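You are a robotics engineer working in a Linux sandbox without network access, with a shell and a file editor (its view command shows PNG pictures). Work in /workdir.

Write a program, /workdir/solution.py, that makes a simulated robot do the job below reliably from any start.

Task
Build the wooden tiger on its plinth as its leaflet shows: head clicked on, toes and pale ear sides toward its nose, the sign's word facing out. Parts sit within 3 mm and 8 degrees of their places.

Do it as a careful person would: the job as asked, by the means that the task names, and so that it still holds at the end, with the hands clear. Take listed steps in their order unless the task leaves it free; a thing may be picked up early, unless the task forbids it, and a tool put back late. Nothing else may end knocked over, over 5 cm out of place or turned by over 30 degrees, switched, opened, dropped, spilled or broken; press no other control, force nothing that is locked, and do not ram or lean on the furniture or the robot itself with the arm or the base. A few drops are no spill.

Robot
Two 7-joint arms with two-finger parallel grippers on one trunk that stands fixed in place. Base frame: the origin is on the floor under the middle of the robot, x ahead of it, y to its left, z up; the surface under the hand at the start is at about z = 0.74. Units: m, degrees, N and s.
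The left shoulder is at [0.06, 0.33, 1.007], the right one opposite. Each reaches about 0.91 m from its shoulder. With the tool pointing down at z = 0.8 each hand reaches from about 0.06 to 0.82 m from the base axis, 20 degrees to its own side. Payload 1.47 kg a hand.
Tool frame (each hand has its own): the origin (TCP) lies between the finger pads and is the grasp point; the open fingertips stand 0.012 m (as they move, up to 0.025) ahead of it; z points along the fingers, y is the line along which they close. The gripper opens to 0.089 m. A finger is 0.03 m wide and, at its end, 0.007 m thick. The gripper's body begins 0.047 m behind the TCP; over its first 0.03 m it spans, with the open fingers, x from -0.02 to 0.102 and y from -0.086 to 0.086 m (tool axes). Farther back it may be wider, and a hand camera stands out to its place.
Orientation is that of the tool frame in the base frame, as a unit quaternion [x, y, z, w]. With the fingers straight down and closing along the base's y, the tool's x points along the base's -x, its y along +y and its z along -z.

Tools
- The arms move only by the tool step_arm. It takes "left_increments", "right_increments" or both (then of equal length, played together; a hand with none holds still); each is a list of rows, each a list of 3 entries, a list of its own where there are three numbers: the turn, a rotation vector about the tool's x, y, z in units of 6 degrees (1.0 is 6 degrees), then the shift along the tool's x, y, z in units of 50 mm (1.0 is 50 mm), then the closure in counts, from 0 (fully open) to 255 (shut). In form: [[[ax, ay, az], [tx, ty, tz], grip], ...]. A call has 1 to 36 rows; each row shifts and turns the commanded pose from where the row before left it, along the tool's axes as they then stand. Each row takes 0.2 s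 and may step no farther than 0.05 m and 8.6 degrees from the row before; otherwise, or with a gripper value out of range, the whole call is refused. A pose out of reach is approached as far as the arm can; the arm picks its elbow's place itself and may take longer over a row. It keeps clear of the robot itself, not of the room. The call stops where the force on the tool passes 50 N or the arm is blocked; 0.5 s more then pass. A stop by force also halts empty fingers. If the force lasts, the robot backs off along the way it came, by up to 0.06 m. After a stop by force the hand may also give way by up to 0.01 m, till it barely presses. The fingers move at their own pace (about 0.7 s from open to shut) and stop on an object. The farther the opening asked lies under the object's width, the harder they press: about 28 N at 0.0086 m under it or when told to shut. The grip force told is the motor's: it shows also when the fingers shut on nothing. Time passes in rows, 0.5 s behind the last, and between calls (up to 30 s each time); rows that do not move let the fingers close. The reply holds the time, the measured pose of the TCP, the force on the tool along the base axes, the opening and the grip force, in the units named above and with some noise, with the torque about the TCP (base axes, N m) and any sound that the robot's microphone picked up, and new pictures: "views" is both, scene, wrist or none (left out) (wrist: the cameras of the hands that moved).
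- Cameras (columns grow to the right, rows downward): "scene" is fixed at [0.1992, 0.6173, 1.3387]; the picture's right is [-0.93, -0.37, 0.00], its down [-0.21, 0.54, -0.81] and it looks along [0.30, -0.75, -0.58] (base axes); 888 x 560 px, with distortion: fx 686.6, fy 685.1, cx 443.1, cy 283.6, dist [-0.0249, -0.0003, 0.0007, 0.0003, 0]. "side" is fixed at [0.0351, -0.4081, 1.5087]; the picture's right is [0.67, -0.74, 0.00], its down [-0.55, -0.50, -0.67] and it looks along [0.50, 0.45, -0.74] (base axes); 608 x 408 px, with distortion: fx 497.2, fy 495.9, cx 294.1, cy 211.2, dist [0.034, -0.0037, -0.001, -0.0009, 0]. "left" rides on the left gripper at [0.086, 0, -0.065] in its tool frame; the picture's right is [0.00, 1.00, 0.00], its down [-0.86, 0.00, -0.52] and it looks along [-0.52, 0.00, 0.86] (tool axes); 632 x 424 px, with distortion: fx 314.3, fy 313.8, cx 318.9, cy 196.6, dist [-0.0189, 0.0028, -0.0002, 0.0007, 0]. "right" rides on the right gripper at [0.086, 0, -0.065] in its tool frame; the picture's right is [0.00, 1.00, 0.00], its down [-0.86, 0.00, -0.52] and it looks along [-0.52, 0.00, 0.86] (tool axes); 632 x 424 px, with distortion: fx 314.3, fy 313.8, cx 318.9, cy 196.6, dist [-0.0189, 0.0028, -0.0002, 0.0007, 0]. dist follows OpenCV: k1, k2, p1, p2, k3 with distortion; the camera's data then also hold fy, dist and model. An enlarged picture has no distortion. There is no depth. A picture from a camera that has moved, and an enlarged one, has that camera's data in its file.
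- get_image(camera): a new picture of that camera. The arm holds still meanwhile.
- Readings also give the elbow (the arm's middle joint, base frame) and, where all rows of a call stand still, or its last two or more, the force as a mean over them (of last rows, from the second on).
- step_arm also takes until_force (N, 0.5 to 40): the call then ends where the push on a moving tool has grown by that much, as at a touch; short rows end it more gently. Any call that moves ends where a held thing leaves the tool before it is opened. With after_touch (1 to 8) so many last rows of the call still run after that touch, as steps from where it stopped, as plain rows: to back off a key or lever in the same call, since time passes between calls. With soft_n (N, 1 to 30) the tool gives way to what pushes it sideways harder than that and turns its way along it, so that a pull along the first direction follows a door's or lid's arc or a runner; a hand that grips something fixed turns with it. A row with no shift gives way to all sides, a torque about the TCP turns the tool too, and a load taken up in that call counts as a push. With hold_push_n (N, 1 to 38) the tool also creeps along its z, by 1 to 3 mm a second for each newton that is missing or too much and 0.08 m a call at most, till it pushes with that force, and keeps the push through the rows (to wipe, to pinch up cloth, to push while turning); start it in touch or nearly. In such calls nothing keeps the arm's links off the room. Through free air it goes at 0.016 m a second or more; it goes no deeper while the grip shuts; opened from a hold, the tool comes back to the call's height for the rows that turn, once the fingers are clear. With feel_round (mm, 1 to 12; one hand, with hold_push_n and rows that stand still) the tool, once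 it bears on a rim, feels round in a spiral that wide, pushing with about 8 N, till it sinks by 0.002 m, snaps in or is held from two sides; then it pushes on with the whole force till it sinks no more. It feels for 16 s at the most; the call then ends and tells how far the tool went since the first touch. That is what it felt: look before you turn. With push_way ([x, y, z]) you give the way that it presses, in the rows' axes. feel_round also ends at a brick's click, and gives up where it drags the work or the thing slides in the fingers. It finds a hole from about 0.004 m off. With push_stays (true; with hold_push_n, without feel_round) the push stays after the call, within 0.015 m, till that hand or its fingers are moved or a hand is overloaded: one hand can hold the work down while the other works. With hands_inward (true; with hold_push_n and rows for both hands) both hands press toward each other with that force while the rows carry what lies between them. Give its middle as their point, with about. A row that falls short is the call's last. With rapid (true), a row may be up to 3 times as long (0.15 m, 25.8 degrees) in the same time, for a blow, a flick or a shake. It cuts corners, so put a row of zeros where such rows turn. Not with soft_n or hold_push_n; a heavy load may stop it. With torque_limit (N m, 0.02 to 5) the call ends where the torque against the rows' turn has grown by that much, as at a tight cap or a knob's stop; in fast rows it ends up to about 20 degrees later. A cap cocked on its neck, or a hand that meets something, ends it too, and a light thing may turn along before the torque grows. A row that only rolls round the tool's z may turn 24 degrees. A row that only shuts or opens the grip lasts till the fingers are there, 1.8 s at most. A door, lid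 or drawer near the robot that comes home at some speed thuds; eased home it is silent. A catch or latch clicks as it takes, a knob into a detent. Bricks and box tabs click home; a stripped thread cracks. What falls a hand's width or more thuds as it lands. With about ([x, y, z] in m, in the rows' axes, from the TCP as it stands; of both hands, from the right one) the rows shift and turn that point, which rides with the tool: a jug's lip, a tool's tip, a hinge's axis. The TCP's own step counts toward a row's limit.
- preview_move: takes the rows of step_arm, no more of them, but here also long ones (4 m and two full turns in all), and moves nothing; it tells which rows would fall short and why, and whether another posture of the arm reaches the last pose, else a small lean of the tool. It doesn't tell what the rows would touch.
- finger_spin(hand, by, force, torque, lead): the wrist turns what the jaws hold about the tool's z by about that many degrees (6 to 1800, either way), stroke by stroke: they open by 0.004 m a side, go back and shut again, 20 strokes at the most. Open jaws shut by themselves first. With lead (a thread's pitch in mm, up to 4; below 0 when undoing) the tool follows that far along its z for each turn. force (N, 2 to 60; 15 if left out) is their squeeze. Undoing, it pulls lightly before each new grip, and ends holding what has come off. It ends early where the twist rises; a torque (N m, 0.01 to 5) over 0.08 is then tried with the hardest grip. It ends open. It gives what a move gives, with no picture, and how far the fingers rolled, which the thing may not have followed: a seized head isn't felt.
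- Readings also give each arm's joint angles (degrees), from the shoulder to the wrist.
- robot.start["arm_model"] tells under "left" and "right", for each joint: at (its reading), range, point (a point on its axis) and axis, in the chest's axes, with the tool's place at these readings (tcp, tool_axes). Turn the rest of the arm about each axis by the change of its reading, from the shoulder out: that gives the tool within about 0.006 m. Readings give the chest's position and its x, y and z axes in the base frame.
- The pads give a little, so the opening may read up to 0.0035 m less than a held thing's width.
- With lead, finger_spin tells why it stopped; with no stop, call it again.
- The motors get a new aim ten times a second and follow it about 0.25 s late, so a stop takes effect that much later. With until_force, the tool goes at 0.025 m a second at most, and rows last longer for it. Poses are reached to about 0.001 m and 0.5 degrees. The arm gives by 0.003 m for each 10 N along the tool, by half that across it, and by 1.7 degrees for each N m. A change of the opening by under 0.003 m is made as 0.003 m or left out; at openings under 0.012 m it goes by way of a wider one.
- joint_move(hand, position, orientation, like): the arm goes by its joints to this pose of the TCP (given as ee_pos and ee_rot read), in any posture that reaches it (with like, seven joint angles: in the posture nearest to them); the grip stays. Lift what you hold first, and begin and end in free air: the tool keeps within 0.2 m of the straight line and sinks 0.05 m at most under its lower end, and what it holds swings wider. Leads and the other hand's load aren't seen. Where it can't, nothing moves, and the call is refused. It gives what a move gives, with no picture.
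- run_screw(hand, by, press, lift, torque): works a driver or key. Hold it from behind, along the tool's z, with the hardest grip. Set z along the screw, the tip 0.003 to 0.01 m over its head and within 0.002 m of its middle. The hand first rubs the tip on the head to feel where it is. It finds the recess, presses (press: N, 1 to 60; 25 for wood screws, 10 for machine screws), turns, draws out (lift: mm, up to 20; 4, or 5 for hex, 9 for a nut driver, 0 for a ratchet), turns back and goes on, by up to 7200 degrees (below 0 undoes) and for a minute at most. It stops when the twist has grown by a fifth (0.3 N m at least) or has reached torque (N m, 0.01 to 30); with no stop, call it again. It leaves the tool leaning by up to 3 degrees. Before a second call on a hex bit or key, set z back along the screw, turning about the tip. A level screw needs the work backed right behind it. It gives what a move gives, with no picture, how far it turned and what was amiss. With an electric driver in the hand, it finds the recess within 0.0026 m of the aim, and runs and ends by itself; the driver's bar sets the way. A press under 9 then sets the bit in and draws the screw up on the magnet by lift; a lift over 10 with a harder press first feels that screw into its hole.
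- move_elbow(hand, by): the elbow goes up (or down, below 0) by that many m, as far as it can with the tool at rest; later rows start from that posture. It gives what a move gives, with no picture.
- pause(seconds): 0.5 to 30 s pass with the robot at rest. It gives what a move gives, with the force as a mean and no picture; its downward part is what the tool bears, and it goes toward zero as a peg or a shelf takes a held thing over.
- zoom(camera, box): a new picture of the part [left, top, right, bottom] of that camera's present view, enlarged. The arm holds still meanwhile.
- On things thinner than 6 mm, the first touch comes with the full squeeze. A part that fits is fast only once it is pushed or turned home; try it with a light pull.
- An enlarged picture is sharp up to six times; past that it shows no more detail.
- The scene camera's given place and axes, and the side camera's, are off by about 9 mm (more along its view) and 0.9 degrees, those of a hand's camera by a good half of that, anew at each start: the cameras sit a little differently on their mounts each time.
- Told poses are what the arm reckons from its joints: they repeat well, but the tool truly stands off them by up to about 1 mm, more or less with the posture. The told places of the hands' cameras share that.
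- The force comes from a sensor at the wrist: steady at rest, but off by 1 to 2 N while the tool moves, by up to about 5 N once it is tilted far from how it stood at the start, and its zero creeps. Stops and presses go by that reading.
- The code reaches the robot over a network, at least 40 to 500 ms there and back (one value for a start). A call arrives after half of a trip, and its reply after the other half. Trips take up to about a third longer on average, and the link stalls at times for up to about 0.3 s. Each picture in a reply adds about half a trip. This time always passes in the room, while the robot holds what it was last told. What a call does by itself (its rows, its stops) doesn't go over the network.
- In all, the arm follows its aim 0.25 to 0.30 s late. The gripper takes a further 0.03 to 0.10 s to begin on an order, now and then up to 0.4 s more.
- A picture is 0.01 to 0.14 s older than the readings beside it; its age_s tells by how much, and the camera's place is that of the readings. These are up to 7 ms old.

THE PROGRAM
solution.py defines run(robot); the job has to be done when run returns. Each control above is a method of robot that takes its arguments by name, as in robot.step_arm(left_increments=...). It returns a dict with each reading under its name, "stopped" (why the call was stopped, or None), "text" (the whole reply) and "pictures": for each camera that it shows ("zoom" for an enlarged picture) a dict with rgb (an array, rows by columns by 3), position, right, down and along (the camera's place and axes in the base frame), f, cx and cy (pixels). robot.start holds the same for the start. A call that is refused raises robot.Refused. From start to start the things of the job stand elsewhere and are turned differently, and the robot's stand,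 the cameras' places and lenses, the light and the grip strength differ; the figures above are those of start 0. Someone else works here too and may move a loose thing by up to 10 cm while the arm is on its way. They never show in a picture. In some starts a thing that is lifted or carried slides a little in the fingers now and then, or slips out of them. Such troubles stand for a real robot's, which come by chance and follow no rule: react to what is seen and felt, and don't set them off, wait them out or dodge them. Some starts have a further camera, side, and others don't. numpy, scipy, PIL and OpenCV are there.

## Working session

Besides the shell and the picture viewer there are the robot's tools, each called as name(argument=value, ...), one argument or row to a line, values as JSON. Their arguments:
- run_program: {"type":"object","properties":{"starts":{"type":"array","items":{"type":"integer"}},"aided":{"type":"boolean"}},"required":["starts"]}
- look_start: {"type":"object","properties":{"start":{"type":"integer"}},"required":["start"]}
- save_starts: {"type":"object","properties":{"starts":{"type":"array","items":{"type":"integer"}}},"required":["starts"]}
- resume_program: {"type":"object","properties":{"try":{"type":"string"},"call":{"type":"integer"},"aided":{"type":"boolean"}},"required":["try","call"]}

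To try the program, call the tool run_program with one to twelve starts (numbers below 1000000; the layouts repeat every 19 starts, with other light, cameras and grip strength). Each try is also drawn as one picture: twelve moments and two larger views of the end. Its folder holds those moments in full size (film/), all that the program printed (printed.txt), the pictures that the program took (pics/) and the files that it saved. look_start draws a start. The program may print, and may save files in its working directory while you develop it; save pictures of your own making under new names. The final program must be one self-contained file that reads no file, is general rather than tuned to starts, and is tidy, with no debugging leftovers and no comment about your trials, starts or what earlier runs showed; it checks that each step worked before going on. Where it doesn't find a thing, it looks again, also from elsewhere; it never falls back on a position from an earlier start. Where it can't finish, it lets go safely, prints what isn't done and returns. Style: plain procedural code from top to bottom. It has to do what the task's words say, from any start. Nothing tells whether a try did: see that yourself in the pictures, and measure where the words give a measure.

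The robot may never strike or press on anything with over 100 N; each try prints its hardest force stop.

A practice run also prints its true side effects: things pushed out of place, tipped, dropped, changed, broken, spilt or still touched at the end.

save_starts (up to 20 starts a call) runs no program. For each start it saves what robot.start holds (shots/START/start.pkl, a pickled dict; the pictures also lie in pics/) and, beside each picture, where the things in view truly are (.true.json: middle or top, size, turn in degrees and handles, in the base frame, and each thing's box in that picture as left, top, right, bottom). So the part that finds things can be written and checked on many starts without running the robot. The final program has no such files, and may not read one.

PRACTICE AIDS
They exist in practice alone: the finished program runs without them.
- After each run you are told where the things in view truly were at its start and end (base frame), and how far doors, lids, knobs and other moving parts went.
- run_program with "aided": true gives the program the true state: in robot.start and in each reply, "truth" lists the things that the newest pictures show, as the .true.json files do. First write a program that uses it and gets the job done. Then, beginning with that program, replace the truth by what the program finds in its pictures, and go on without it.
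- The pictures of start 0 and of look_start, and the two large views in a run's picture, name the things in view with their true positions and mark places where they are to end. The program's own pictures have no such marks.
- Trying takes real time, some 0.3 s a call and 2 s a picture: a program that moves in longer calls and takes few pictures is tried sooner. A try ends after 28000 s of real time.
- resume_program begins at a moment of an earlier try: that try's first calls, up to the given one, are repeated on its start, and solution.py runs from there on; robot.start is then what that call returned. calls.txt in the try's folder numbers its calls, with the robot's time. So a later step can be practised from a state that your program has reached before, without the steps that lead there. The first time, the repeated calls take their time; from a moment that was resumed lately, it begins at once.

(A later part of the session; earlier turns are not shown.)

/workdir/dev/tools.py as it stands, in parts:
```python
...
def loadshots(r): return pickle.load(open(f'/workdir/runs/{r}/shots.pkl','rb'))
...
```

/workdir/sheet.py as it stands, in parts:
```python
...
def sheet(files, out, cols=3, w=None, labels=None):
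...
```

run_program(
  starts=[0,1,2,3,4,5,7,9,10,13,14,17],
  aided=true,
)

```text
start 0: the program ran to its end; ended at 66 s after 37 calls; force stops 0; side effects: none; picture: runs/006_start0/film.png
truly, at the start (base frame, m): tiger plinth middle [0.551, 0.07, 0.751], turned -178.0 degrees; front leg middle [0.665, -0.043, 0.774], turned -51.0 degrees; front leg middle [0.397, 0.057, 0.774], turned 2.0 degrees; hind leg middle [0.596, 0.196, 0.774], turned -33.0 degrees; hind leg middle [0.525, 0.191, 0.774], turned -106.0 degrees; tiger body middle [0.413, 0.214, 0.779], turned -14.0 degrees; neck ruff middle [0.578, -0.079, 0.747], turned -157.0 degrees; tiger ear middle [0.599, -0.173, 0.763], turned -75.0 degrees; tiger ear middle [0.612, -0.221, 0.763], turned -75.0 degrees; tiger tail middle [0.42, -0.274, 0.748], turned -44.0 degrees; name sign middle [0.562, -0.24, 0.761], turned -75.0 degrees; tiger head middle [0.442, -0.109, 0.763], turned 151.0 degrees; long rose stem middle [0.606, -0.388, 0.832], turned -90.0 degrees; short rose stem middle [0.545, -0.39, 0.812], turned -90.0 degrees; leaf sprig middle [0.485, -0.39, 0.795], turned -90.0 degrees; parts stand middle [0.589, -0.232, 0.748], turned -75.0 degrees
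truly, at the end (base frame, m): tiger plinth middle [0.551, 0.07, 0.751], turned -178.0 degrees; front leg middle [0.665, -0.043, 0.774], turned -51.0 degrees; front leg middle [0.397, 0.057, 0.774], turned 2.0 degrees; hind leg middle [0.596, 0.196, 0.774], turned -33.0 degrees; hind leg middle [0.525, 0.191, 0.774], turned -106.0 degrees; tiger body middle [0.413, 0.214, 0.779], turned -14.0 degrees; neck ruff middle [0.578, -0.079, 0.747], turned -157.0 degrees; tiger ear middle [0.599, -0.173, 0.763], turned -75.0 degrees; tiger ear middle [0.612, -0.221, 0.763], turned -75.0 degrees; tiger tail middle [0.42, -0.274, 0.748], turned -44.0 degrees; name sign middle [0.562, -0.24, 0.761], turned -75.0 degrees; tiger head middle [0.442, -0.109, 0.763], turned 151.0 degrees; leaf sprig middle [0.425, -0.39, 0.795], turned -90.0 degrees; leaf sprig middle [0.485, -0.45, 0.795], turned -90.0 degrees; leaf sprig middle [0.485, -0.39, 0.795], turned -90.0 degrees; moss block middle [0.385, -0.64, 0.758], turned -90.0 degrees
(3, 0, 0) [ 3.7  0.4 -1.3] [-0.04  0.11  0.11] 1.5
(0, 0, 0) [-0.1 -0.2  0.2] [-0.11 -0.04 -0.  ] 1.1
(0, -1, 0) [ 0.2 -1.2 -0.2] [0.11 0.04 0.  ] 1.1
(0.4, 0.4, 0) [0.1 0.1 0.1] [-0.11 -0.04 -0.  ] 1.1
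(0, 0, -20) [ -0.2   0.6 -18.7] [-0.11 -0.04 -0.  ] 1.0
(0, 0, 0) [-0.1  0.2  0. ] [-0.04  0.1   0.15] 1.1
(0, 0, 20) [ 0.3 -0.2 19.5] [-0.11 -0.04 -0.  ] 1.2
(-2, 1, 0) [-1.9  1.  -0.3] [0.11 0.04 0.  ] 1.1
no ik right [0.5938282  0.10489059 1.01713574]

start 1: the program ran to its end; ended at 57 s after 39 calls; force stops 0; side effects: none; picture: runs/006_start1/film.png
truly, at the start (base frame, m): tiger plinth middle [0.408, 0.161, 0.751], turned -91.0 degrees; front leg middle [0.544, 0.433, 0.774], turned -105.0 degrees; front leg middle [0.303, 0.246, 0.774], turned -134.0 degrees; hind leg middle [0.524, 0.156, 0.774], turned -159.0 degrees; hind leg middle [0.309, 0.347, 0.774], turned -139.0 degrees; tiger body middle [0.443, 0.358, 0.779], turned -126.0 degrees; neck ruff middle [0.545, 0.051, 0.747], turned 14.0 degrees; tiger ear middle [0.452, -0.02, 0.763], turned -87.0 degrees; tiger ear middle [0.455, -0.07, 0.763], turned -87.0 degrees; tiger tail middle [0.334, -0.117, 0.747], turned 174.0 degrees; name sign middle [0.403, -0.078, 0.761], turned -87.0 degrees; tiger head middle [0.255, 0.01, 0.763], turned 16.0 degrees; long rose stem middle [0.505, -0.239, 0.832], turned -90.0 degrees; short rose stem middle [0.445, -0.24, 0.812], turned -90.0 degrees; leaf sprig middle [0.385, -0.24, 0.795], turned -90.0 degrees; leaf sprig middle [0.325, -0.24, 0.795], turned -90.0 degrees
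truly, at the end (base frame, m): tiger plinth middle [0.408, 0.161, 0.751], turned -91.0 degrees; front leg middle [0.544, 0.433, 0.774], turned -105.0 degrees; front leg middle [0.303, 0.246, 0.774], turned -134.0 degrees; hind leg middle [0.524, 0.156, 0.774], turned -159.0 degrees; hind leg middle [0.309, 0.347, 0.774], turned -139.0 degrees; tiger body middle [0.443, 0.358, 0.779], turned -126.0 degrees; neck ruff middle [0.545, 0.051, 0.747], turned 14.0 degrees; tiger ear middle [0.452, -0.02, 0.763], turned -87.0 degrees; tiger ear middle [0.455, -0.07, 0.763], turned -87.0 degrees; tiger tail middle [0.334, -0.117, 0.747], turned 174.0 degrees; name sign middle [0.403, -0.078, 0.761], turned -87.0 degrees; tiger head middle [0.255, 0.01, 0.763], turned 16.0 degrees; moss block middle [0.285, -0.49, 0.758], turned -90.0 degrees; leaf sprig middle [0.385, -0.3, 0.795], turned -90.0 degrees; long planter middle [0.41, -0.49, 0.771], turned -90.0 degrees; short rose stem middle [0.445, -0.3, 0.812], turned -90.0 degrees
(3, 0, 0) [ 3.5 -0.3 -0.2] [0.07 0.14 0.11] 1.1
(0, 0, 0) [0. 0. 0.] [-0.07 -0.15 -0.01] 0.9
(0, -1, 0) [-0.4 -1.4  0.1] [0. 0. 0.] 0.9
(0.4, 0.4, 0) [1.1 0.6 0. ] [0. 0. 0.] 0.8
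(0, 0, -20) [ -0.5   0.  -19.7] [0.07 0.15 0.01] 0.9
(0, 0, 0) [ 0.   0.3 -0.3] [-0.07 -0.15 -0.01] 0.9
(0, 0, 20) [-0.1 -0.4 19.7] [0. 0. 0.] 0.8
(-2, 1, 0) [-1.5  1.4  0.4] [0. 0. 0.] 0.9

start 2: the program ran to its end; ended at 60 s after 37 calls; force stops 0; side effects: none; picture: runs/006_start2/film.png
truly, at the start (base frame, m): tiger plinth middle [0.555, 0.077, 0.751], turned 173.0 degrees; front leg middle [0.359, 0.111, 0.774], turned -32.0 degrees; front leg middle [0.372, 0.227, 0.774], turned 92.0 degrees; hind leg middle [0.499, 0.245, 0.774], turned 177.0 degrees; hind leg middle [0.491, 0.321, 0.774], turned 53.0 degrees; tiger body middle [0.602, 0.288, 0.779], turned -117.0 degrees; neck ruff middle [0.699, -0.224, 0.747], turned -154.0 degrees; tiger ear middle [0.59, -0.1, 0.763], turned -90.0 degrees; tiger ear middle [0.59, -0.15, 0.763], turned -90.0 degrees; tiger tail middle [0.644, -0.054, 0.748], turned 129.0 degrees; name sign middle [0.537, -0.155, 0.761], turned -90.0 degrees; tiger head middle [0.445, -0.066, 0.763], turned 58.0 degrees; leaf sprig middle [0.425, -0.34, 0.795], turned -90.0 degrees; leaf sprig middle [0.485, -0.34, 0.795], turned -90.0 degrees; short rose stem middle [0.545, -0.34, 0.812], turned -90.0 degrees; parts stand middle [0.565, -0.155, 0.748], turned -90.0 degrees
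truly, at the end (base frame, m): tiger plinth middle [0.555, 0.077, 0.751], turned 173.0 degrees; front leg middle [0.359, 0.111, 0.774], turned -32.0 degrees; front leg middle [0.372, 0.227, 0.774], turned 92.0 degrees; hind leg middle [0.499, 0.245, 0.774], turned 177.0 degrees; hind leg middle [0.491, 0.321, 0.774], turned 53.0 degrees; tiger body middle [0.602, 0.288, 0.779], turned -117.0 degrees; neck ruff middle [0.699, -0.224, 0.747], turned -154.0 degrees; tiger ear middle [0.59, -0.1, 0.763], turned -90.0 degrees; tiger ear middle [0.59, -0.15, 0.763], turned -90.0 degrees; tiger tail middle [0.644, -0.054, 0.748], turned 129.0 degrees; name sign middle [0.537, -0.155, 0.761], turned -90.0 degrees; tiger head middle [0.445, -0.066, 0.763], turned 58.0 degrees; leaf sprig middle [0.425, -0.34, 0.795], turned -90.0 degrees; leaf sprig middle [0.485, -0.4, 0.795], turned -90.0 degrees; moss block middle [0.385, -0.59, 0.758], turned -90.0 degrees; leaf sprig middle [0.485, -0.34, 0.795], turned -90.0 degrees
truly, parts that move: light switch rocker turns from -7 (shut) to 7 (open) degrees: 7 at the start, 7 to 7 on the way, 7 at the end
(3, 0, 0) [ 3.6  0.2 -0.1] [-0.11 -0.04  0.1 ] 1.1
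(0, 0, 0) [-0.1  0.   0.1] [0.11 0.04 0.  ] 0.9
(0, -1, 0) [-0.6 -1.1 -0.1] [ 0.    0.   -0.11] 0.9
(0.4, 0.4, 0) [0.1 0.1 0. ] [-0.   -0.    0.11] 0.9
(0, 0, -20) [  1.1   0.4 -19.4] [0. 0. 0.] 1.1
(0, 0, 0) [0. 0. 0.] [0. 0. 0.] 0.9
(0, 0, 20) [-0.3  0.1 18.8] [-0.15  0.07 -0.  ] 0.9
(-2, 1, 0) [-2.1  0.3  0.9] [ 0.15 -0.07  0.  ] 0.9
no ik right [0.59766984 0.11208409 1.01713574]

start 3: the program ran to its end; ended at 59 s after 39 calls; force stops 0; side effects: none; picture: runs/006_start3/film.png
truly, at the start (base frame, m): tiger plinth middle [0.389, 0.003, 0.751], turned -87.0 degrees; front leg middle [0.349, 0.153, 0.774], turned -153.0 degrees; front leg middle [0.426, 0.198, 0.774], turned 143.0 degrees; hind leg middle [0.286, 0.025, 0.774], turned -172.0 degrees; hind leg middle [0.435, 0.268, 0.774], turned 23.0 degrees; tiger body middle [0.561, 0.168, 0.779], turned 80.0 degrees; neck ruff middle [0.545, -0.063, 0.747], turned 138.0 degrees; tiger ear middle [0.516, -0.166, 0.763], turned -73.0 degrees; tiger ear middle [0.53, -0.214, 0.763], turned -73.0 degrees; tiger tail middle [0.527, 0.04, 0.747], turned -50.0 degrees; name sign middle [0.481, -0.234, 0.761], turned -73.0 degrees; tiger head middle [0.318, -0.258, 0.763], turned -73.0 degrees; long rose stem middle [0.506, -0.388, 0.832], turned -90.0 degrees; parts stand middle [0.508, -0.226, 0.748], turned -73.0 degrees; short rose stem middle [0.445, -0.39, 0.812], turned -90.0 degrees; leaf sprig middle [0.385, -0.39, 0.795], turned -90.0 degrees
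truly, at the end (base frame, m): tiger plinth middle [0.389, 0.003, 0.751], turned -87.0 degrees; front leg middle [0.349, 0.153, 0.774], turned -153.0 degrees; front leg middle [0.426, 0.198, 0.774], turned 143.0 degrees; hind leg middle [0.286, 0.025, 0.774], turned -172.0 degrees; hind leg middle [0.435, 0.268, 0.774], turned 23.0 degrees; tiger body middle [0.561, 0.168, 0.779], turned 80.0 degrees; neck ruff middle [0.545, -0.063, 0.747], turned 138.0 degrees; tiger ear middle [0.516, -0.166, 0.763], turned -73.0 degrees; tiger ear middle [0.53, -0.214, 0.763], turned -73.0 degrees; tiger tail middle [0.527, 0.04, 0.747], turned -50.0 degrees; name sign middle [0.481, -0.234, 0.761], turned -73.0 degrees; tiger head middle [0.318, -0.258, 0.763], turned -73.0 degrees; leaf sprig middle [0.325, -0.39, 0.795], turned -90.0 degrees; leaf sprig middle [0.385, -0.45, 0.795], turned -90.0 degrees; leaf sprig middle [0.385, -0.39, 0.795], turned -90.0 degrees; short rose stem middle [0.445, -0.45, 0.812], turned -90.0 degrees
(3, 0, 0) [3.9 0.  0. ] [0.1  0.02 0.23] 1.2
(0, 0, 0) [-0.2  0.1  0. ] [0. 0. 0.] 1.0
(0, -1, 0) [-0.6 -1.  -0.1] [0. 0. 0.] 0.9
(0.4, 0.4, 0) [0.1 0.1 0. ] [0. 0. 0.] 0.9
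(0, 0, -20) [  0.4   0.6 -19.8] [0. 0. 0.] 0.9
(0, 0, 0) [ 0.  -0.1  0.1] [0. 0. 0.] 1.0
(0, 0, 20) [ 0.1 -0.1 19.8] [0. 0. 0.] 0.9
(-2, 1, 0) [-2.1  0.5  0.1] [ 0.    0.   -0.11] 1.0

start 4: the program ran to its end; ended at 65 s after 39 calls; force stops 0; side effects: none; picture: runs/006_start4/film.png
truly, at the start (base frame, m): tiger plinth middle [0.422, 0.103, 0.751], turned 92.0 degrees; front leg middle [0.345, 0.344, 0.774], turned 59.0 degrees; front leg middle [0.249, 0.344, 0.774], turned 158.0 degrees; hind leg middle [0.283, 0.265, 0.774], turned 169.0 degrees; hind leg middle [0.469, 0.28, 0.774], turned 141.0 degrees; tiger body middle [0.607, 0.292, 0.779], turned 127.0 degrees; neck ruff middle [0.272, -0.169, 0.747], turned -140.0 degrees; tiger ear middle [0.501, -0.06, 0.763], turned -88.0 degrees; tiger ear middle [0.503, -0.11, 0.763], turned -88.0 degrees; tiger tail middle [0.36, -0.053, 0.747], turned -95.0 degrees; name sign middle [0.45, -0.117, 0.761], turned -88.0 degrees; tiger head middle [0.277, 0.167, 0.763], turned -141.0 degrees; long rose stem middle [0.505, -0.338, 0.832], turned -90.0 degrees; leaf sprig middle [0.385, -0.34, 0.795], turned -90.0 degrees; short rose stem middle [0.445, -0.34, 0.812], turned -90.0 degrees; leaf sprig middle [0.325, -0.34, 0.795], turned -90.0 degrees
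truly, at the end (base frame, m): tiger plinth middle [0.422, 0.103, 0.751], turned 92.0 degrees; front leg middle [0.345, 0.344, 0.774], turned 59.0 degrees; front leg middle [0.249, 0.344, 0.774], turned 158.0 degrees; hind leg middle [0.283, 0.265, 0.774], turned 169.0 degrees; hind leg middle [0.469, 0.28, 0.774], turned 141.0 degrees; tiger body middle [0.607, 0.292, 0.779], turned 127.0 degrees; neck ruff middle [0.272, -0.169, 0.747], turned -140.0 degrees; tiger ear middle [0.501, -0.06, 0.763], turned -88.0 degrees; tiger ear middle [0.503, -0.11, 0.763], turned -88.0 degrees; tiger tail middle [0.36, -0.053, 0.747], turned -95.0 degrees; name sign middle [0.45, -0.117, 0.761], turned -88.0 degrees; tiger head middle [0.277, 0.167, 0.763], turned -141.0 degrees; leaf sprig middle [0.385, -0.4, 0.795], turned -90.0 degrees; leaf sprig middle [0.325, -0.34, 0.795], turned -90.0 degrees; short rose stem middle [0.445, -0.4, 0.812], turned -90.0 degrees; leaf sprig middle [0.385, -0.34, 0.795], turned -90.0 degrees
(3, 0, 0) [2.9 0.1 0. ] [0.11 0.03 0.15] 1.4
(0, 0, 0) [-0.2 -0.1  0. ] [0. 0. 0.] 1.0
(0, -1, 0) [ 0.4 -1.  -0.3] [0. 0. 0.] 0.9
(0.4, 0.4, 0) [0.  0.1 0.1] [0. 0. 0.] 1.0
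(0, 0, -20) [  0.1   0.1 -19.9] [0. 0. 0.] 1.0
(0, 0, 0) [-0.1  0.   0.1] [0. 0. 0.] 1.0
(0, 0, 20) [ 0.1  0.3 20. ] [0. 0. 0.] 1.0
(-2, 1, 0) [-1.9  0.8  0. ] [0. 0. 0.] 1.0

start 5: the program ran to its end; ended at 70 s after 39 calls; force stops 0; side effects: none; picture: runs/006_start5/film.png
truly, at the start (base frame, m): tiger plinth middle [0.422, 0.147, 0.751], turned -89.0 degrees; front leg middle [0.267, -0.003, 0.774], turned 178.0 degrees; front leg middle [0.293, 0.398, 0.774], turned -124.0 degrees; hind leg middle [0.389, 0.353, 0.774], turned -69.0 degrees; hind leg middle [0.293, 0.265, 0.774], turned -165.0 degrees; tiger body middle [0.494, 0.35, 0.779], turned 107.0 degrees; neck ruff middle [0.543, 0.158, 0.747], turned -2.0 degrees; tiger ear middle [0.477, -0.089, 0.763], turned -120.0 degrees; tiger ear middle [0.452, -0.133, 0.763], turned -120.0 degrees; tiger tail middle [0.546, 0.027, 0.747], turned 6.0 degrees; name sign middle [0.404, -0.111, 0.761], turned -120.0 degrees; tiger head middle [0.286, 0.165, 0.763], turned -99.0 degrees; parts stand middle [0.428, -0.125, 0.748], turned -120.0 degrees; long rose stem middle [0.505, -0.288, 0.832], turned -90.0 degrees; short rose stem middle [0.445, -0.29, 0.812], turned -90.0 degrees; leaf sprig middle [0.385, -0.29, 0.795], turned -90.0 degrees
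truly, at the end (base frame, m): tiger plinth middle [0.422, 0.147, 0.751], turned -89.0 degrees; front leg middle [0.267, -0.003, 0.774], turned 178.0 degrees; front leg middle [0.293, 0.398, 0.774], turned -124.0 degrees; hind leg middle [0.389, 0.353, 0.774], turned -69.0 degrees; hind leg middle [0.293, 0.265, 0.774], turned -165.0 degrees; tiger body middle [0.494, 0.35, 0.779], turned 107.0 degrees; neck ruff middle [0.543, 0.158, 0.747], turned -2.0 degrees; tiger ear middle [0.477, -0.089, 0.763], turned -120.0 degrees; tiger ear middle [0.452, -0.133, 0.763], turned -120.0 degrees; tiger tail middle [0.546, 0.027, 0.747], turned 6.0 degrees; name sign middle [0.404, -0.111, 0.761], turned -120.0 degrees; tiger head middle [0.286, 0.165, 0.763], turned -99.0 degrees; leaf sprig middle [0.385, -0.35, 0.795], turned -90.0 degrees; moss block middle [0.285, -0.54, 0.758], turned -90.0 degrees; leaf sprig middle [0.325, -0.29, 0.795], turned -90.0 degrees; short rose stem middle [0.445, -0.35, 0.812], turned -90.0 degrees
(3, 0, 0) [ 3.3 -0.1  0. ] [0. 0. 0.] 1.4
(0, 0, 0) [-0.2 -0.1  0.1] [0. 0. 0.] 1.0
(0, -1, 0) [ 0.1 -1.6 -0.2] [0. 0. 0.] 1.1
(0.4, 0.4, 0) [0.7 0.9 0.4] [0. 0. 0.] 1.0
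(0, 0, -20) [ -0.6   0.4 -20.2] [0.07 0.15 0.01] 1.0
(0, 0, 0) [-0.1 -0.1  0.4] [-0.07 -0.15 -0.01] 1.0
(0, 0, 20) [ 0.5 -0.4 19.3] [0. 0. 0.] 1.1
(-2, 1, 0) [-1.9  0.9  0.4] [0. 0. 0.] 1.0

start 7: the program ran to its end; ended at 59 s after 39 calls; force stops 0; side effects: none; picture: runs/006_start7/film.png
truly, at the start (base frame, m): tiger plinth middle [0.368, -0.071, 0.751], turned 86.0 degrees; front leg middle [0.443, 0.078, 0.774], turned 16.0 degrees; front leg middle [0.524, 0.128, 0.774], turned -147.0 degrees; hind leg middle [0.382, 0.252, 0.774], turned 6.0 degrees; hind leg middle [0.373, 0.138, 0.774], turned 162.0 degrees; tiger body middle [0.558, 0.254, 0.779], turned 152.0 degrees; neck ruff middle [0.348, -0.27, 0.747], turned 95.0 degrees; tiger ear middle [0.525, -0.113, 0.763], turned -80.0 degrees; tiger ear middle [0.534, -0.162, 0.763], turned -80.0 degrees; tiger tail middle [0.52, -0.27, 0.747], turned -85.0 degrees; name sign middle [0.483, -0.176, 0.761], turned -80.0 degrees; tiger head middle [0.493, -0.01, 0.763], turned -122.0 degrees; long rose stem middle [0.556, -0.388, 0.832], turned -90.0 degrees; short rose stem middle [0.495, -0.39, 0.812], turned -90.0 degrees; leaf sprig middle [0.435, -0.39, 0.795], turned -90.0 degrees; long rose stem middle [0.556, -0.448, 0.832], turned -90.0 degrees
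truly, at the end (base frame, m): tiger plinth middle [0.368, -0.071, 0.751], turned 86.0 degrees; front leg middle [0.443, 0.078, 0.774], turned 16.0 degrees; front leg middle [0.524, 0.128, 0.774], turned -147.0 degrees; hind leg middle [0.382, 0.252, 0.774], turned 6.0 degrees; hind leg middle [0.373, 0.138, 0.774], turned 162.0 degrees; tiger body middle [0.558, 0.254, 0.779], turned 152.0 degrees; neck ruff middle [0.348, -0.27, 0.747], turned 95.0 degrees; tiger ear middle [0.525, -0.113, 0.763], turned -80.0 degrees; tiger ear middle [0.534, -0.162, 0.763], turned -80.0 degrees; tiger tail middle [0.52, -0.27, 0.747], turned -85.0 degrees; name sign middle [0.483, -0.176, 0.761], turned -80.0 degrees; tiger head middle [0.493, -0.01, 0.763], turned -122.0 degrees; leaf sprig middle [0.375, -0.39, 0.795], turned -90.0 degrees; leaf sprig middle [0.435, -0.45, 0.795], turned -90.0 degrees; leaf sprig middle [0.435, -0.39, 0.795], turned -90.0 degrees; short rose stem middle [0.495, -0.39, 0.812], turned -90.0 degrees
truly, parts that move: light switch rocker turns from -7 (shut) to 7 (open) degrees: 7 at the start, 7 to 7 on the way, 7 at the end
(3, 0, 0) [ 2.6 -0.3 -0.2] [-0.12 -0.01  0.11] 1.2
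(0, 0, 0) [0.  0.  0.1] [0. 0. 0.] 0.9
(0, -1, 0) [ 0.5 -1.3  0. ] [0. 0. 0.] 0.9
(0.4, 0.4, 0) [ 0.   0.2 -0.2] [0. 0. 0.] 0.9
(0, 0, -20) [  0.    0.6 -19.2] [0. 0. 0.] 0.9
(0, 0, 0) [-0.2  0.  -1.1] [0. 0. 0.] 0.9
(0, 0, 20) [ 0.   0.6 20.3] [0. 0. 0.] 0.9
(-2, 1, 0) [-1.4  0.4  0.3] [0. 0. 0.] 0.9

start 9: the program ran to its end; ended at 56 s after 39 calls; force stops 0; side effects: none; picture: runs/006_start9/film.png
truly, at the start (base frame, m): tiger plinth middle [0.438, 0.012, 0.751], turned -90.0 degrees; front leg middle [0.393, 0.175, 0.774], turned -105.0 degrees; front leg middle [0.333, 0.005, 0.774], turned -83.0 degrees; hind leg middle [0.3, 0.234, 0.774], turned -1.0 degrees; hind leg middle [0.54, 0.035, 0.774], turned -143.0 degrees; tiger body middle [0.482, 0.256, 0.779], turned -6.0 degrees; neck ruff middle [0.623, -0.203, 0.747], turned -86.0 degrees; tiger ear middle [0.521, -0.157, 0.763], turned -82.0 degrees; tiger ear middle [0.527, -0.206, 0.763], turned -82.0 degrees; tiger tail middle [0.548, -0.055, 0.748], turned -18.0 degrees; name sign middle [0.475, -0.218, 0.761], turned -82.0 degrees; tiger head middle [0.32, -0.088, 0.763], turned -76.0 degrees; long rose stem middle [0.555, -0.389, 0.832], turned -90.0 degrees; short rose stem middle [0.495, -0.39, 0.812], turned -90.0 degrees; parts stand middle [0.503, -0.215, 0.748], turned -82.0 degrees; leaf sprig middle [0.435, -0.39, 0.795], turned -90.0 degrees
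truly, at the end (base frame, m): tiger plinth middle [0.438, 0.012, 0.751], turned -90.0 degrees; front leg middle [0.393, 0.175, 0.774], turned -105.0 degrees; front leg middle [0.333, 0.005, 0.774], turned -83.0 degrees; hind leg middle [0.3, 0.234, 0.774], turned -1.0 degrees; hind leg middle [0.54, 0.035, 0.774], turned -143.0 degrees; tiger body middle [0.482, 0.256, 0.779], turned -6.0 degrees; neck ruff middle [0.623, -0.203, 0.747], turned -86.0 degrees; tiger ear middle [0.521, -0.157, 0.763], turned -82.0 degrees; tiger ear middle [0.527, -0.206, 0.763], turned -82.0 degrees; tiger tail middle [0.548, -0.055, 0.748], turned -18.0 degrees; name sign middle [0.475, -0.218, 0.761], turned -82.0 degrees; tiger head middle [0.32, -0.088, 0.763], turned -76.0 degrees; leaf sprig middle [0.375, -0.39, 0.795], turned -90.0 degrees; leaf sprig middle [0.435, -0.45, 0.795], turned -90.0 degrees; leaf sprig middle [0.435, -0.39, 0.795], turned -90.0 degrees; short rose stem middle [0.495, -0.45, 0.812], turned -90.0 degrees
(3, 0, 0) [ 3.4  0.5 -0.3] [-0.03  0.11  0.22] 1.1
(0, 0, 0) [-0.1 -0.1  0.4] [0. 0. 0.] 0.9
(0, -1, 0) [-0.2 -1.7 -0.4] [0. 0. 0.] 0.9
(0.4, 0.4, 0) [1.  1.  0.6] [0. 0. 0.] 0.9
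(0, 0, -20) [ -0.9   0.4 -19.9] [0. 0. 0.] 0.8
(0, 0, 0) [0.1 0.  0.1] [ 0.    0.   -0.11] 0.9
(0, 0, 20) [ 0.6 -0.2 19.4] [-0.   -0.    0.11] 0.9
(-2, 1, 0) [-2.4  0.4  0.7] [ 0.02 -0.11 -0.  ] 0.9

start 10: the program ran to its end; ended at 59 s after 39 calls; force stops 0; side effects: none; picture: runs/006_start10/film.png
truly, at the start (base frame, m): tiger plinth middle [0.531, 0.007, 0.751], turned 117.0 degrees; front leg middle [0.414, 0.25, 0.774], turned 123.0 degrees; front leg middle [0.34, -0.077, 0.774], turned 149.0 degrees; hind leg middle [0.36, 0.19, 0.774], turned -8.0 degrees; hind leg middle [0.332, 0.036, 0.774], turned 3.0 degrees; tiger body middle [0.54, 0.213, 0.779], turned 89.0 degrees; neck ruff middle [0.374, -0.179, 0.747], turned -23.0 degrees; tiger ear middle [0.537, -0.153, 0.763], turned -89.0 degrees; tiger ear middle [0.538, -0.203, 0.763], turned -89.0 degrees; tiger tail middle [0.642, -0.239, 0.747], turned -149.0 degrees; name sign middle [0.485, -0.209, 0.761], turned -89.0 degrees; tiger head middle [0.375, -0.273, 0.763], turned -38.0 degrees; long rose stem middle [0.556, -0.388, 0.832], turned -90.0 degrees; leaf sprig middle [0.375, -0.39, 0.795], turned -90.0 degrees; leaf sprig middle [0.435, -0.39, 0.795], turned -90.0 degrees; short rose stem middle [0.495, -0.39, 0.812], turned -90.0 degrees
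truly, at the end (base frame, m): tiger plinth middle [0.531, 0.007, 0.751], turned 117.0 degrees; front leg middle [0.414, 0.25, 0.774], turned 123.0 degrees; front leg middle [0.34, -0.077, 0.774], turned 149.0 degrees; hind leg middle [0.36, 0.19, 0.774], turned -8.0 degrees; hind leg middle [0.332, 0.036, 0.774], turned 3.0 degrees; tiger body middle [0.54, 0.213, 0.779], turned 89.0 degrees; neck ruff middle [0.374, -0.179, 0.747], turned -23.0 degrees; tiger ear middle [0.537, -0.153, 0.763], turned -89.0 degrees; tiger ear middle [0.538, -0.203, 0.763], turned -89.0 degrees; tiger tail middle [0.642, -0.239, 0.747], turned -149.0 degrees; name sign middle [0.485, -0.209, 0.761], turned -89.0 degrees; tiger head middle [0.375, -0.273, 0.763], turned -38.0 degrees; leaf sprig middle [0.375, -0.39, 0.795], turned -90.0 degrees; leaf sprig middle [0.435, -0.45, 0.795], turned -90.0 degrees; leaf sprig middle [0.435, -0.39, 0.795], turned -90.0 degrees; short rose stem middle [0.495, -0.45, 0.812], turned -90.0 degrees
(3, 0, 0) [ 3.   0.1 -0.3] [-0.01 -0.    0.22] 1.2
(0, 0, 0) [-0.1  0.   0. ] [ 0.    0.   -0.11] 0.9
(0, -1, 0) [ 0.   0.  -0.1] [0. 0. 0.] 0.9
(0.4, 0.4, 0) [0. 0. 0.] [0. 0. 0.] 0.9
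(0, 0, -20) [  0.7  -0.9 -18.8] [-0.08 -0.14 -0.  ] 0.9
(0, 0, 0) [-0.1  0.6 -0.8] [0.08 0.14 0.  ] 0.9
(0, 0, 20) [-0.5  0.3 18.9] [0. 0. 0.] 1.0
(-2, 1, 0) [-1.3 -0.1  0.5] [0. 0. 0.] 0.9

start 13: the program ran to its end; ended at 58 s after 39 calls; force stops 0; side effects: none; picture: runs/006_start13/film.png
truly, at the start (base frame, m): tiger plinth middle [0.371, 0.107, 0.751], turned -45.0 degrees; front leg middle [0.537, 0.139, 0.774], turned -16.0 degrees; front leg middle [0.402, 0.28, 0.774], turned -40.0 degrees; hind leg middle [0.617, 0.236, 0.774], turned -120.0 degrees; hind leg middle [0.327, 0.41, 0.774], turned 77.0 degrees; tiger body middle [0.526, 0.312, 0.779], turned 83.0 degrees; neck ruff middle [0.33, -0.108, 0.747], turned -68.0 degrees; tiger ear middle [0.51, -0.091, 0.763], turned -114.0 degrees; tiger ear middle [0.49, -0.137, 0.763], turned -114.0 degrees; tiger tail middle [0.668, -0.215, 0.747], turned 157.0 degrees; name sign middle [0.44, -0.12, 0.761], turned -114.0 degrees; tiger head middle [0.571, 0.047, 0.763], turned 76.0 degrees; long rose stem middle [0.555, -0.288, 0.832], turned -90.0 degrees; short rose stem middle [0.495, -0.29, 0.812], turned -90.0 degrees; leaf sprig middle [0.435, -0.29, 0.795], turned -90.0 degrees; leaf sprig middle [0.375, -0.29, 0.795], turned -90.0 degrees
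truly, at the end (base frame, m): tiger plinth middle [0.371, 0.107, 0.751], turned -45.0 degrees; front leg middle [0.537, 0.139, 0.774], turned -16.0 degrees; front leg middle [0.402, 0.28, 0.774], turned -40.0 degrees; hind leg middle [0.617, 0.236, 0.774], turned -120.0 degrees; hind leg middle [0.327, 0.41, 0.774], turned 77.0 degrees; tiger body middle [0.526, 0.312, 0.779], turned 83.0 degrees; neck ruff middle [0.33, -0.108, 0.747], turned -68.0 degrees; tiger ear middle [0.51, -0.091, 0.763], turned -114.0 degrees; tiger ear middle [0.49, -0.137, 0.763], turned -114.0 degrees; tiger tail middle [0.668, -0.215, 0.747], turned 157.0 degrees; name sign middle [0.44, -0.12, 0.761], turned -114.0 degrees; tiger head middle [0.571, 0.047, 0.763], turned 76.0 degrees; moss block middle [0.335, -0.54, 0.758], turned -90.0 degrees; leaf sprig middle [0.435, -0.35, 0.795], turned -90.0 degrees; leaf sprig middle [0.375, -0.29, 0.795], turned -90.0 degrees; short rose stem middle [0.495, -0.35, 0.812], turned -90.0 degrees
truly, parts that move: light switch rocker turns from -7 (shut) to 7 (open) degrees: 7 at the start, 7 to 7 on the way, 7 at the end
(3, 0, 0) [4.3 0.2 0.2] [ 0.   -0.    0.03] 1.2
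(0, 0, 0) [-0.3 -0.1 -0.1] [0. 0. 0.] 1.0
(0, -1, 0) [-0.6 -0.9 -0.2] [0. 0. 0.] 0.9
(0.4, 0.4, 0) [0.1 0.2 0. ] [0. 0. 0.] 0.9
(0, 0, -20) [  0.1  -0.3 -19.9] [0. 0. 0.] 0.9
(0, 0, 0) [-0.2  0.1 -0.2] [0. 0. 0.] 1.0
(0, 0, 20) [ 0.8 -0.1 20.2] [-0.11 -0.03 -0.  ] 0.9
(-2, 1, 0) [-1.7  1.1 -0.2] [0.11 0.03 0.  ] 0.9

start 14: the program ran to its end; ended at 62 s after 37 calls; force stops 0; side effects: none; picture: runs/006_start14/film.png
truly, at the start (base frame, m): tiger plinth middle [0.542, 0.181, 0.751], turned -84.0 degrees; front leg middle [0.33, 0.074, 0.774], turned -143.0 degrees; front leg middle [0.443, 0.037, 0.774], turned 172.0 degrees; hind leg middle [0.552, 0.395, 0.774], turned -151.0 degrees; hind leg middle [0.36, 0.242, 0.774], turned 139.0 degrees; tiger body middle [0.437, 0.377, 0.779], turned -110.0 degrees; neck ruff middle [0.302, -0.172, 0.747], turned -119.0 degrees; tiger ear middle [0.593, 0.008, 0.763], turned -110.0 degrees; tiger ear middle [0.576, -0.04, 0.763], turned -110.0 degrees; tiger tail middle [0.425, 0.22, 0.748], turned -1.0 degrees; name sign middle [0.525, -0.026, 0.761], turned -110.0 degrees; tiger head middle [0.386, -0.073, 0.763], turned 147.0 degrees; long rose stem middle [0.555, -0.239, 0.832], turned -90.0 degrees; parts stand middle [0.551, -0.036, 0.748], turned -110.0 degrees; short rose stem middle [0.495, -0.24, 0.812], turned -90.0 degrees; leaf sprig middle [0.435, -0.24, 0.795], turned -90.0 degrees
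truly, at the end (base frame, m): tiger plinth middle [0.542, 0.181, 0.751], turned -84.0 degrees; front leg middle [0.33, 0.074, 0.774], turned -143.0 degrees; front leg middle [0.443, 0.037, 0.774], turned 172.0 degrees; hind leg middle [0.552, 0.395, 0.774], turned -151.0 degrees; hind leg middle [0.36, 0.242, 0.774], turned 139.0 degrees; tiger body middle [0.437, 0.377, 0.779], turned -110.0 degrees; neck ruff middle [0.302, -0.172, 0.747], turned -119.0 degrees; tiger ear middle [0.593, 0.008, 0.763], turned -110.0 degrees; tiger ear middle [0.576, -0.04, 0.763], turned -110.0 degrees; tiger tail middle [0.425, 0.22, 0.748], turned -1.0 degrees; name sign middle [0.525, -0.026, 0.761], turned -110.0 degrees; tiger head middle [0.386, -0.073, 0.763], turned 147.0 degrees; moss block middle [0.335, -0.49, 0.758], turned -90.0 degrees; leaf sprig middle [0.435, -0.3, 0.795], turned -90.0 degrees; long planter middle [0.46, -0.49, 0.771], turned -90.0 degrees; leaf sprig middle [0.375, -0.24, 0.795], turned -90.0 degrees
truly, parts that move: light switch rocker turns from -7 (shut) to 7 (open) degrees: 7 at the start, 7 to 7 on the way, 7 at the end
(3, 0, 0) [ 3.4 -0.2 -0.2] [-0.   -0.01  0.15] 1.1
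(0, 0, 0) [-0.1  0.3 -0.1] [0. 0. 0.] 0.9
(0, -1, 0) [-0.5 -1.  -0.2] [0. 0. 0.] 0.9
(0.4, 0.4, 0) [0.1 0.1 0. ] [0. 0. 0.] 0.8
(0, 0, -20) [  0.5  -0.4 -20.3] [0. 0. 0.] 1.1
(0, 0, 0) [-0.1  0.   0. ] [0. 0. 0.] 0.9
(0, 0, 20) [ 0.   0.1 20.1] [0. 0. 0.] 1.1
(-2, 1, 0) [-2.   1.4  0.5] [ 0.05 -0.1  -0.  ] 0.8
no ik right [0.57990461 0.22118518 1.01713574]

start 17: the program ran to its end; ended at 66 s after 39 calls; force stops 0; side effects: none; picture: runs/006_start17/film.png
truly, at the start (base frame, m): tiger plinth middle [0.495, 0.06, 0.751], turned -90.0 degrees; front leg middle [0.465, 0.218, 0.774], turned -179.0 degrees; front leg middle [0.635, 0.11, 0.774], turned -110.0 degrees; hind leg middle [0.353, 0.195, 0.774], turned -76.0 degrees; hind leg middle [0.349, 0.119, 0.774], turned 6.0 degrees; tiger body middle [0.604, 0.264, 0.779], turned 77.0 degrees; neck ruff middle [0.423, -0.201, 0.747], turned 63.0 degrees; tiger ear middle [0.625, -0.133, 0.763], turned -84.0 degrees; tiger ear middle [0.63, -0.183, 0.763], turned -84.0 degrees; tiger tail middle [0.62, -0.012, 0.747], turned -119.0 degrees; name sign middle [0.578, -0.193, 0.761], turned -84.0 degrees; tiger head middle [0.38, 0.038, 0.763], turned -115.0 degrees; leaf sprig middle [0.425, -0.34, 0.795], turned -90.0 degrees; leaf sprig middle [0.485, -0.34, 0.795], turned -90.0 degrees; short rose stem middle [0.545, -0.34, 0.812], turned -90.0 degrees; long rose stem middle [0.605, -0.338, 0.832], turned -90.0 degrees
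truly, at the end (base frame, m): tiger plinth middle [0.495, 0.06, 0.751], turned -90.0 degrees; front leg middle [0.465, 0.218, 0.774], turned -179.0 degrees; front leg middle [0.635, 0.11, 0.774], turned -110.0 degrees; hind leg middle [0.353, 0.195, 0.774], turned -76.0 degrees; hind leg middle [0.349, 0.119, 0.774], turned 6.0 degrees; tiger body middle [0.604, 0.264, 0.779], turned 77.0 degrees; neck ruff middle [0.423, -0.201, 0.747], turned 63.0 degrees; tiger ear middle [0.625, -0.133, 0.763], turned -84.0 degrees; tiger ear middle [0.63, -0.183, 0.763], turned -84.0 degrees; tiger tail middle [0.62, -0.012, 0.747], turned -119.0 degrees; name sign middle [0.578, -0.193, 0.761], turned -84.0 degrees; tiger head middle [0.38, 0.038, 0.763], turned -115.0 degrees; leaf sprig middle [0.425, -0.34, 0.795], turned -90.0 degrees; leaf sprig middle [0.485, -0.4, 0.795], turned -90.0 degrees; moss block middle [0.385, -0.59, 0.758], turned -90.0 degrees; leaf sprig middle [0.485, -0.34, 0.795], turned -90.0 degrees
truly, parts that move: light switch rocker turns from -7 (shut) to 7 (open) degrees: 7 at the start, 7 to 7 on the way, 7 at the end
(3, 0, 0) [ 3.2 -0.7 -0.5] [0.07 0.14 0.26] 1.5
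(0, 0, 0) [-0.1 -0.1  0.4] [-0.08 -0.14 -0.  ] 1.0
(0, -1, 0) [ 0.4 -0.7 -0.5] [0. 0. 0.] 1.0
(0.4, 0.4, 0) [0.7 0.5 0.4] [0. 0. 0.] 1.0
(0, 0, -20) [ -0.1   0.3 -19.8] [0. 0. 0.] 1.1
(0, 0, 0) [-0.2  0.5 -0.5] [0. 0. 0.] 1.0
(0, 0, 20) [-0.1 -0.6 19.9] [0. 0. 0.] 1.0
(-2, 1, 0) [-1.9  1.1  0.5] [0. 0. 0.] 1.0
```

```bash
cd /workdir; cat > /tmp/t.py <<'E'
for f in('p0_head','p1_shapes','p2_hand','p3_fit','tools'): exec(open(f'/workdir/dev/{f}.py').read())
sh=loadshots('006_start'+sys.argv[1])['shots']
sheet([s['pic']['rgb'] for s in sh],'/tmp/a.png',4,474)
E
python3 /tmp/t.py 4; cp /tmp/a.png /tmp/b.png; cat > /tmp/t2.py <<'E'
for f in('p0_head','p1_shapes','p2_hand','p3_fit','tools'): exec(open(f'/workdir/dev/{f}.py').read())
S=[0,1,2,3,4,5,7,9,10,13,14,17]
sheet([loadshots('006_start%d'%s)['shots'][7]['pic']['rgb'] for s in S],'/tmp/a.png',4,474,labels=S)
E
python3 /tmp/t2.py
```

```text
(no output)
```

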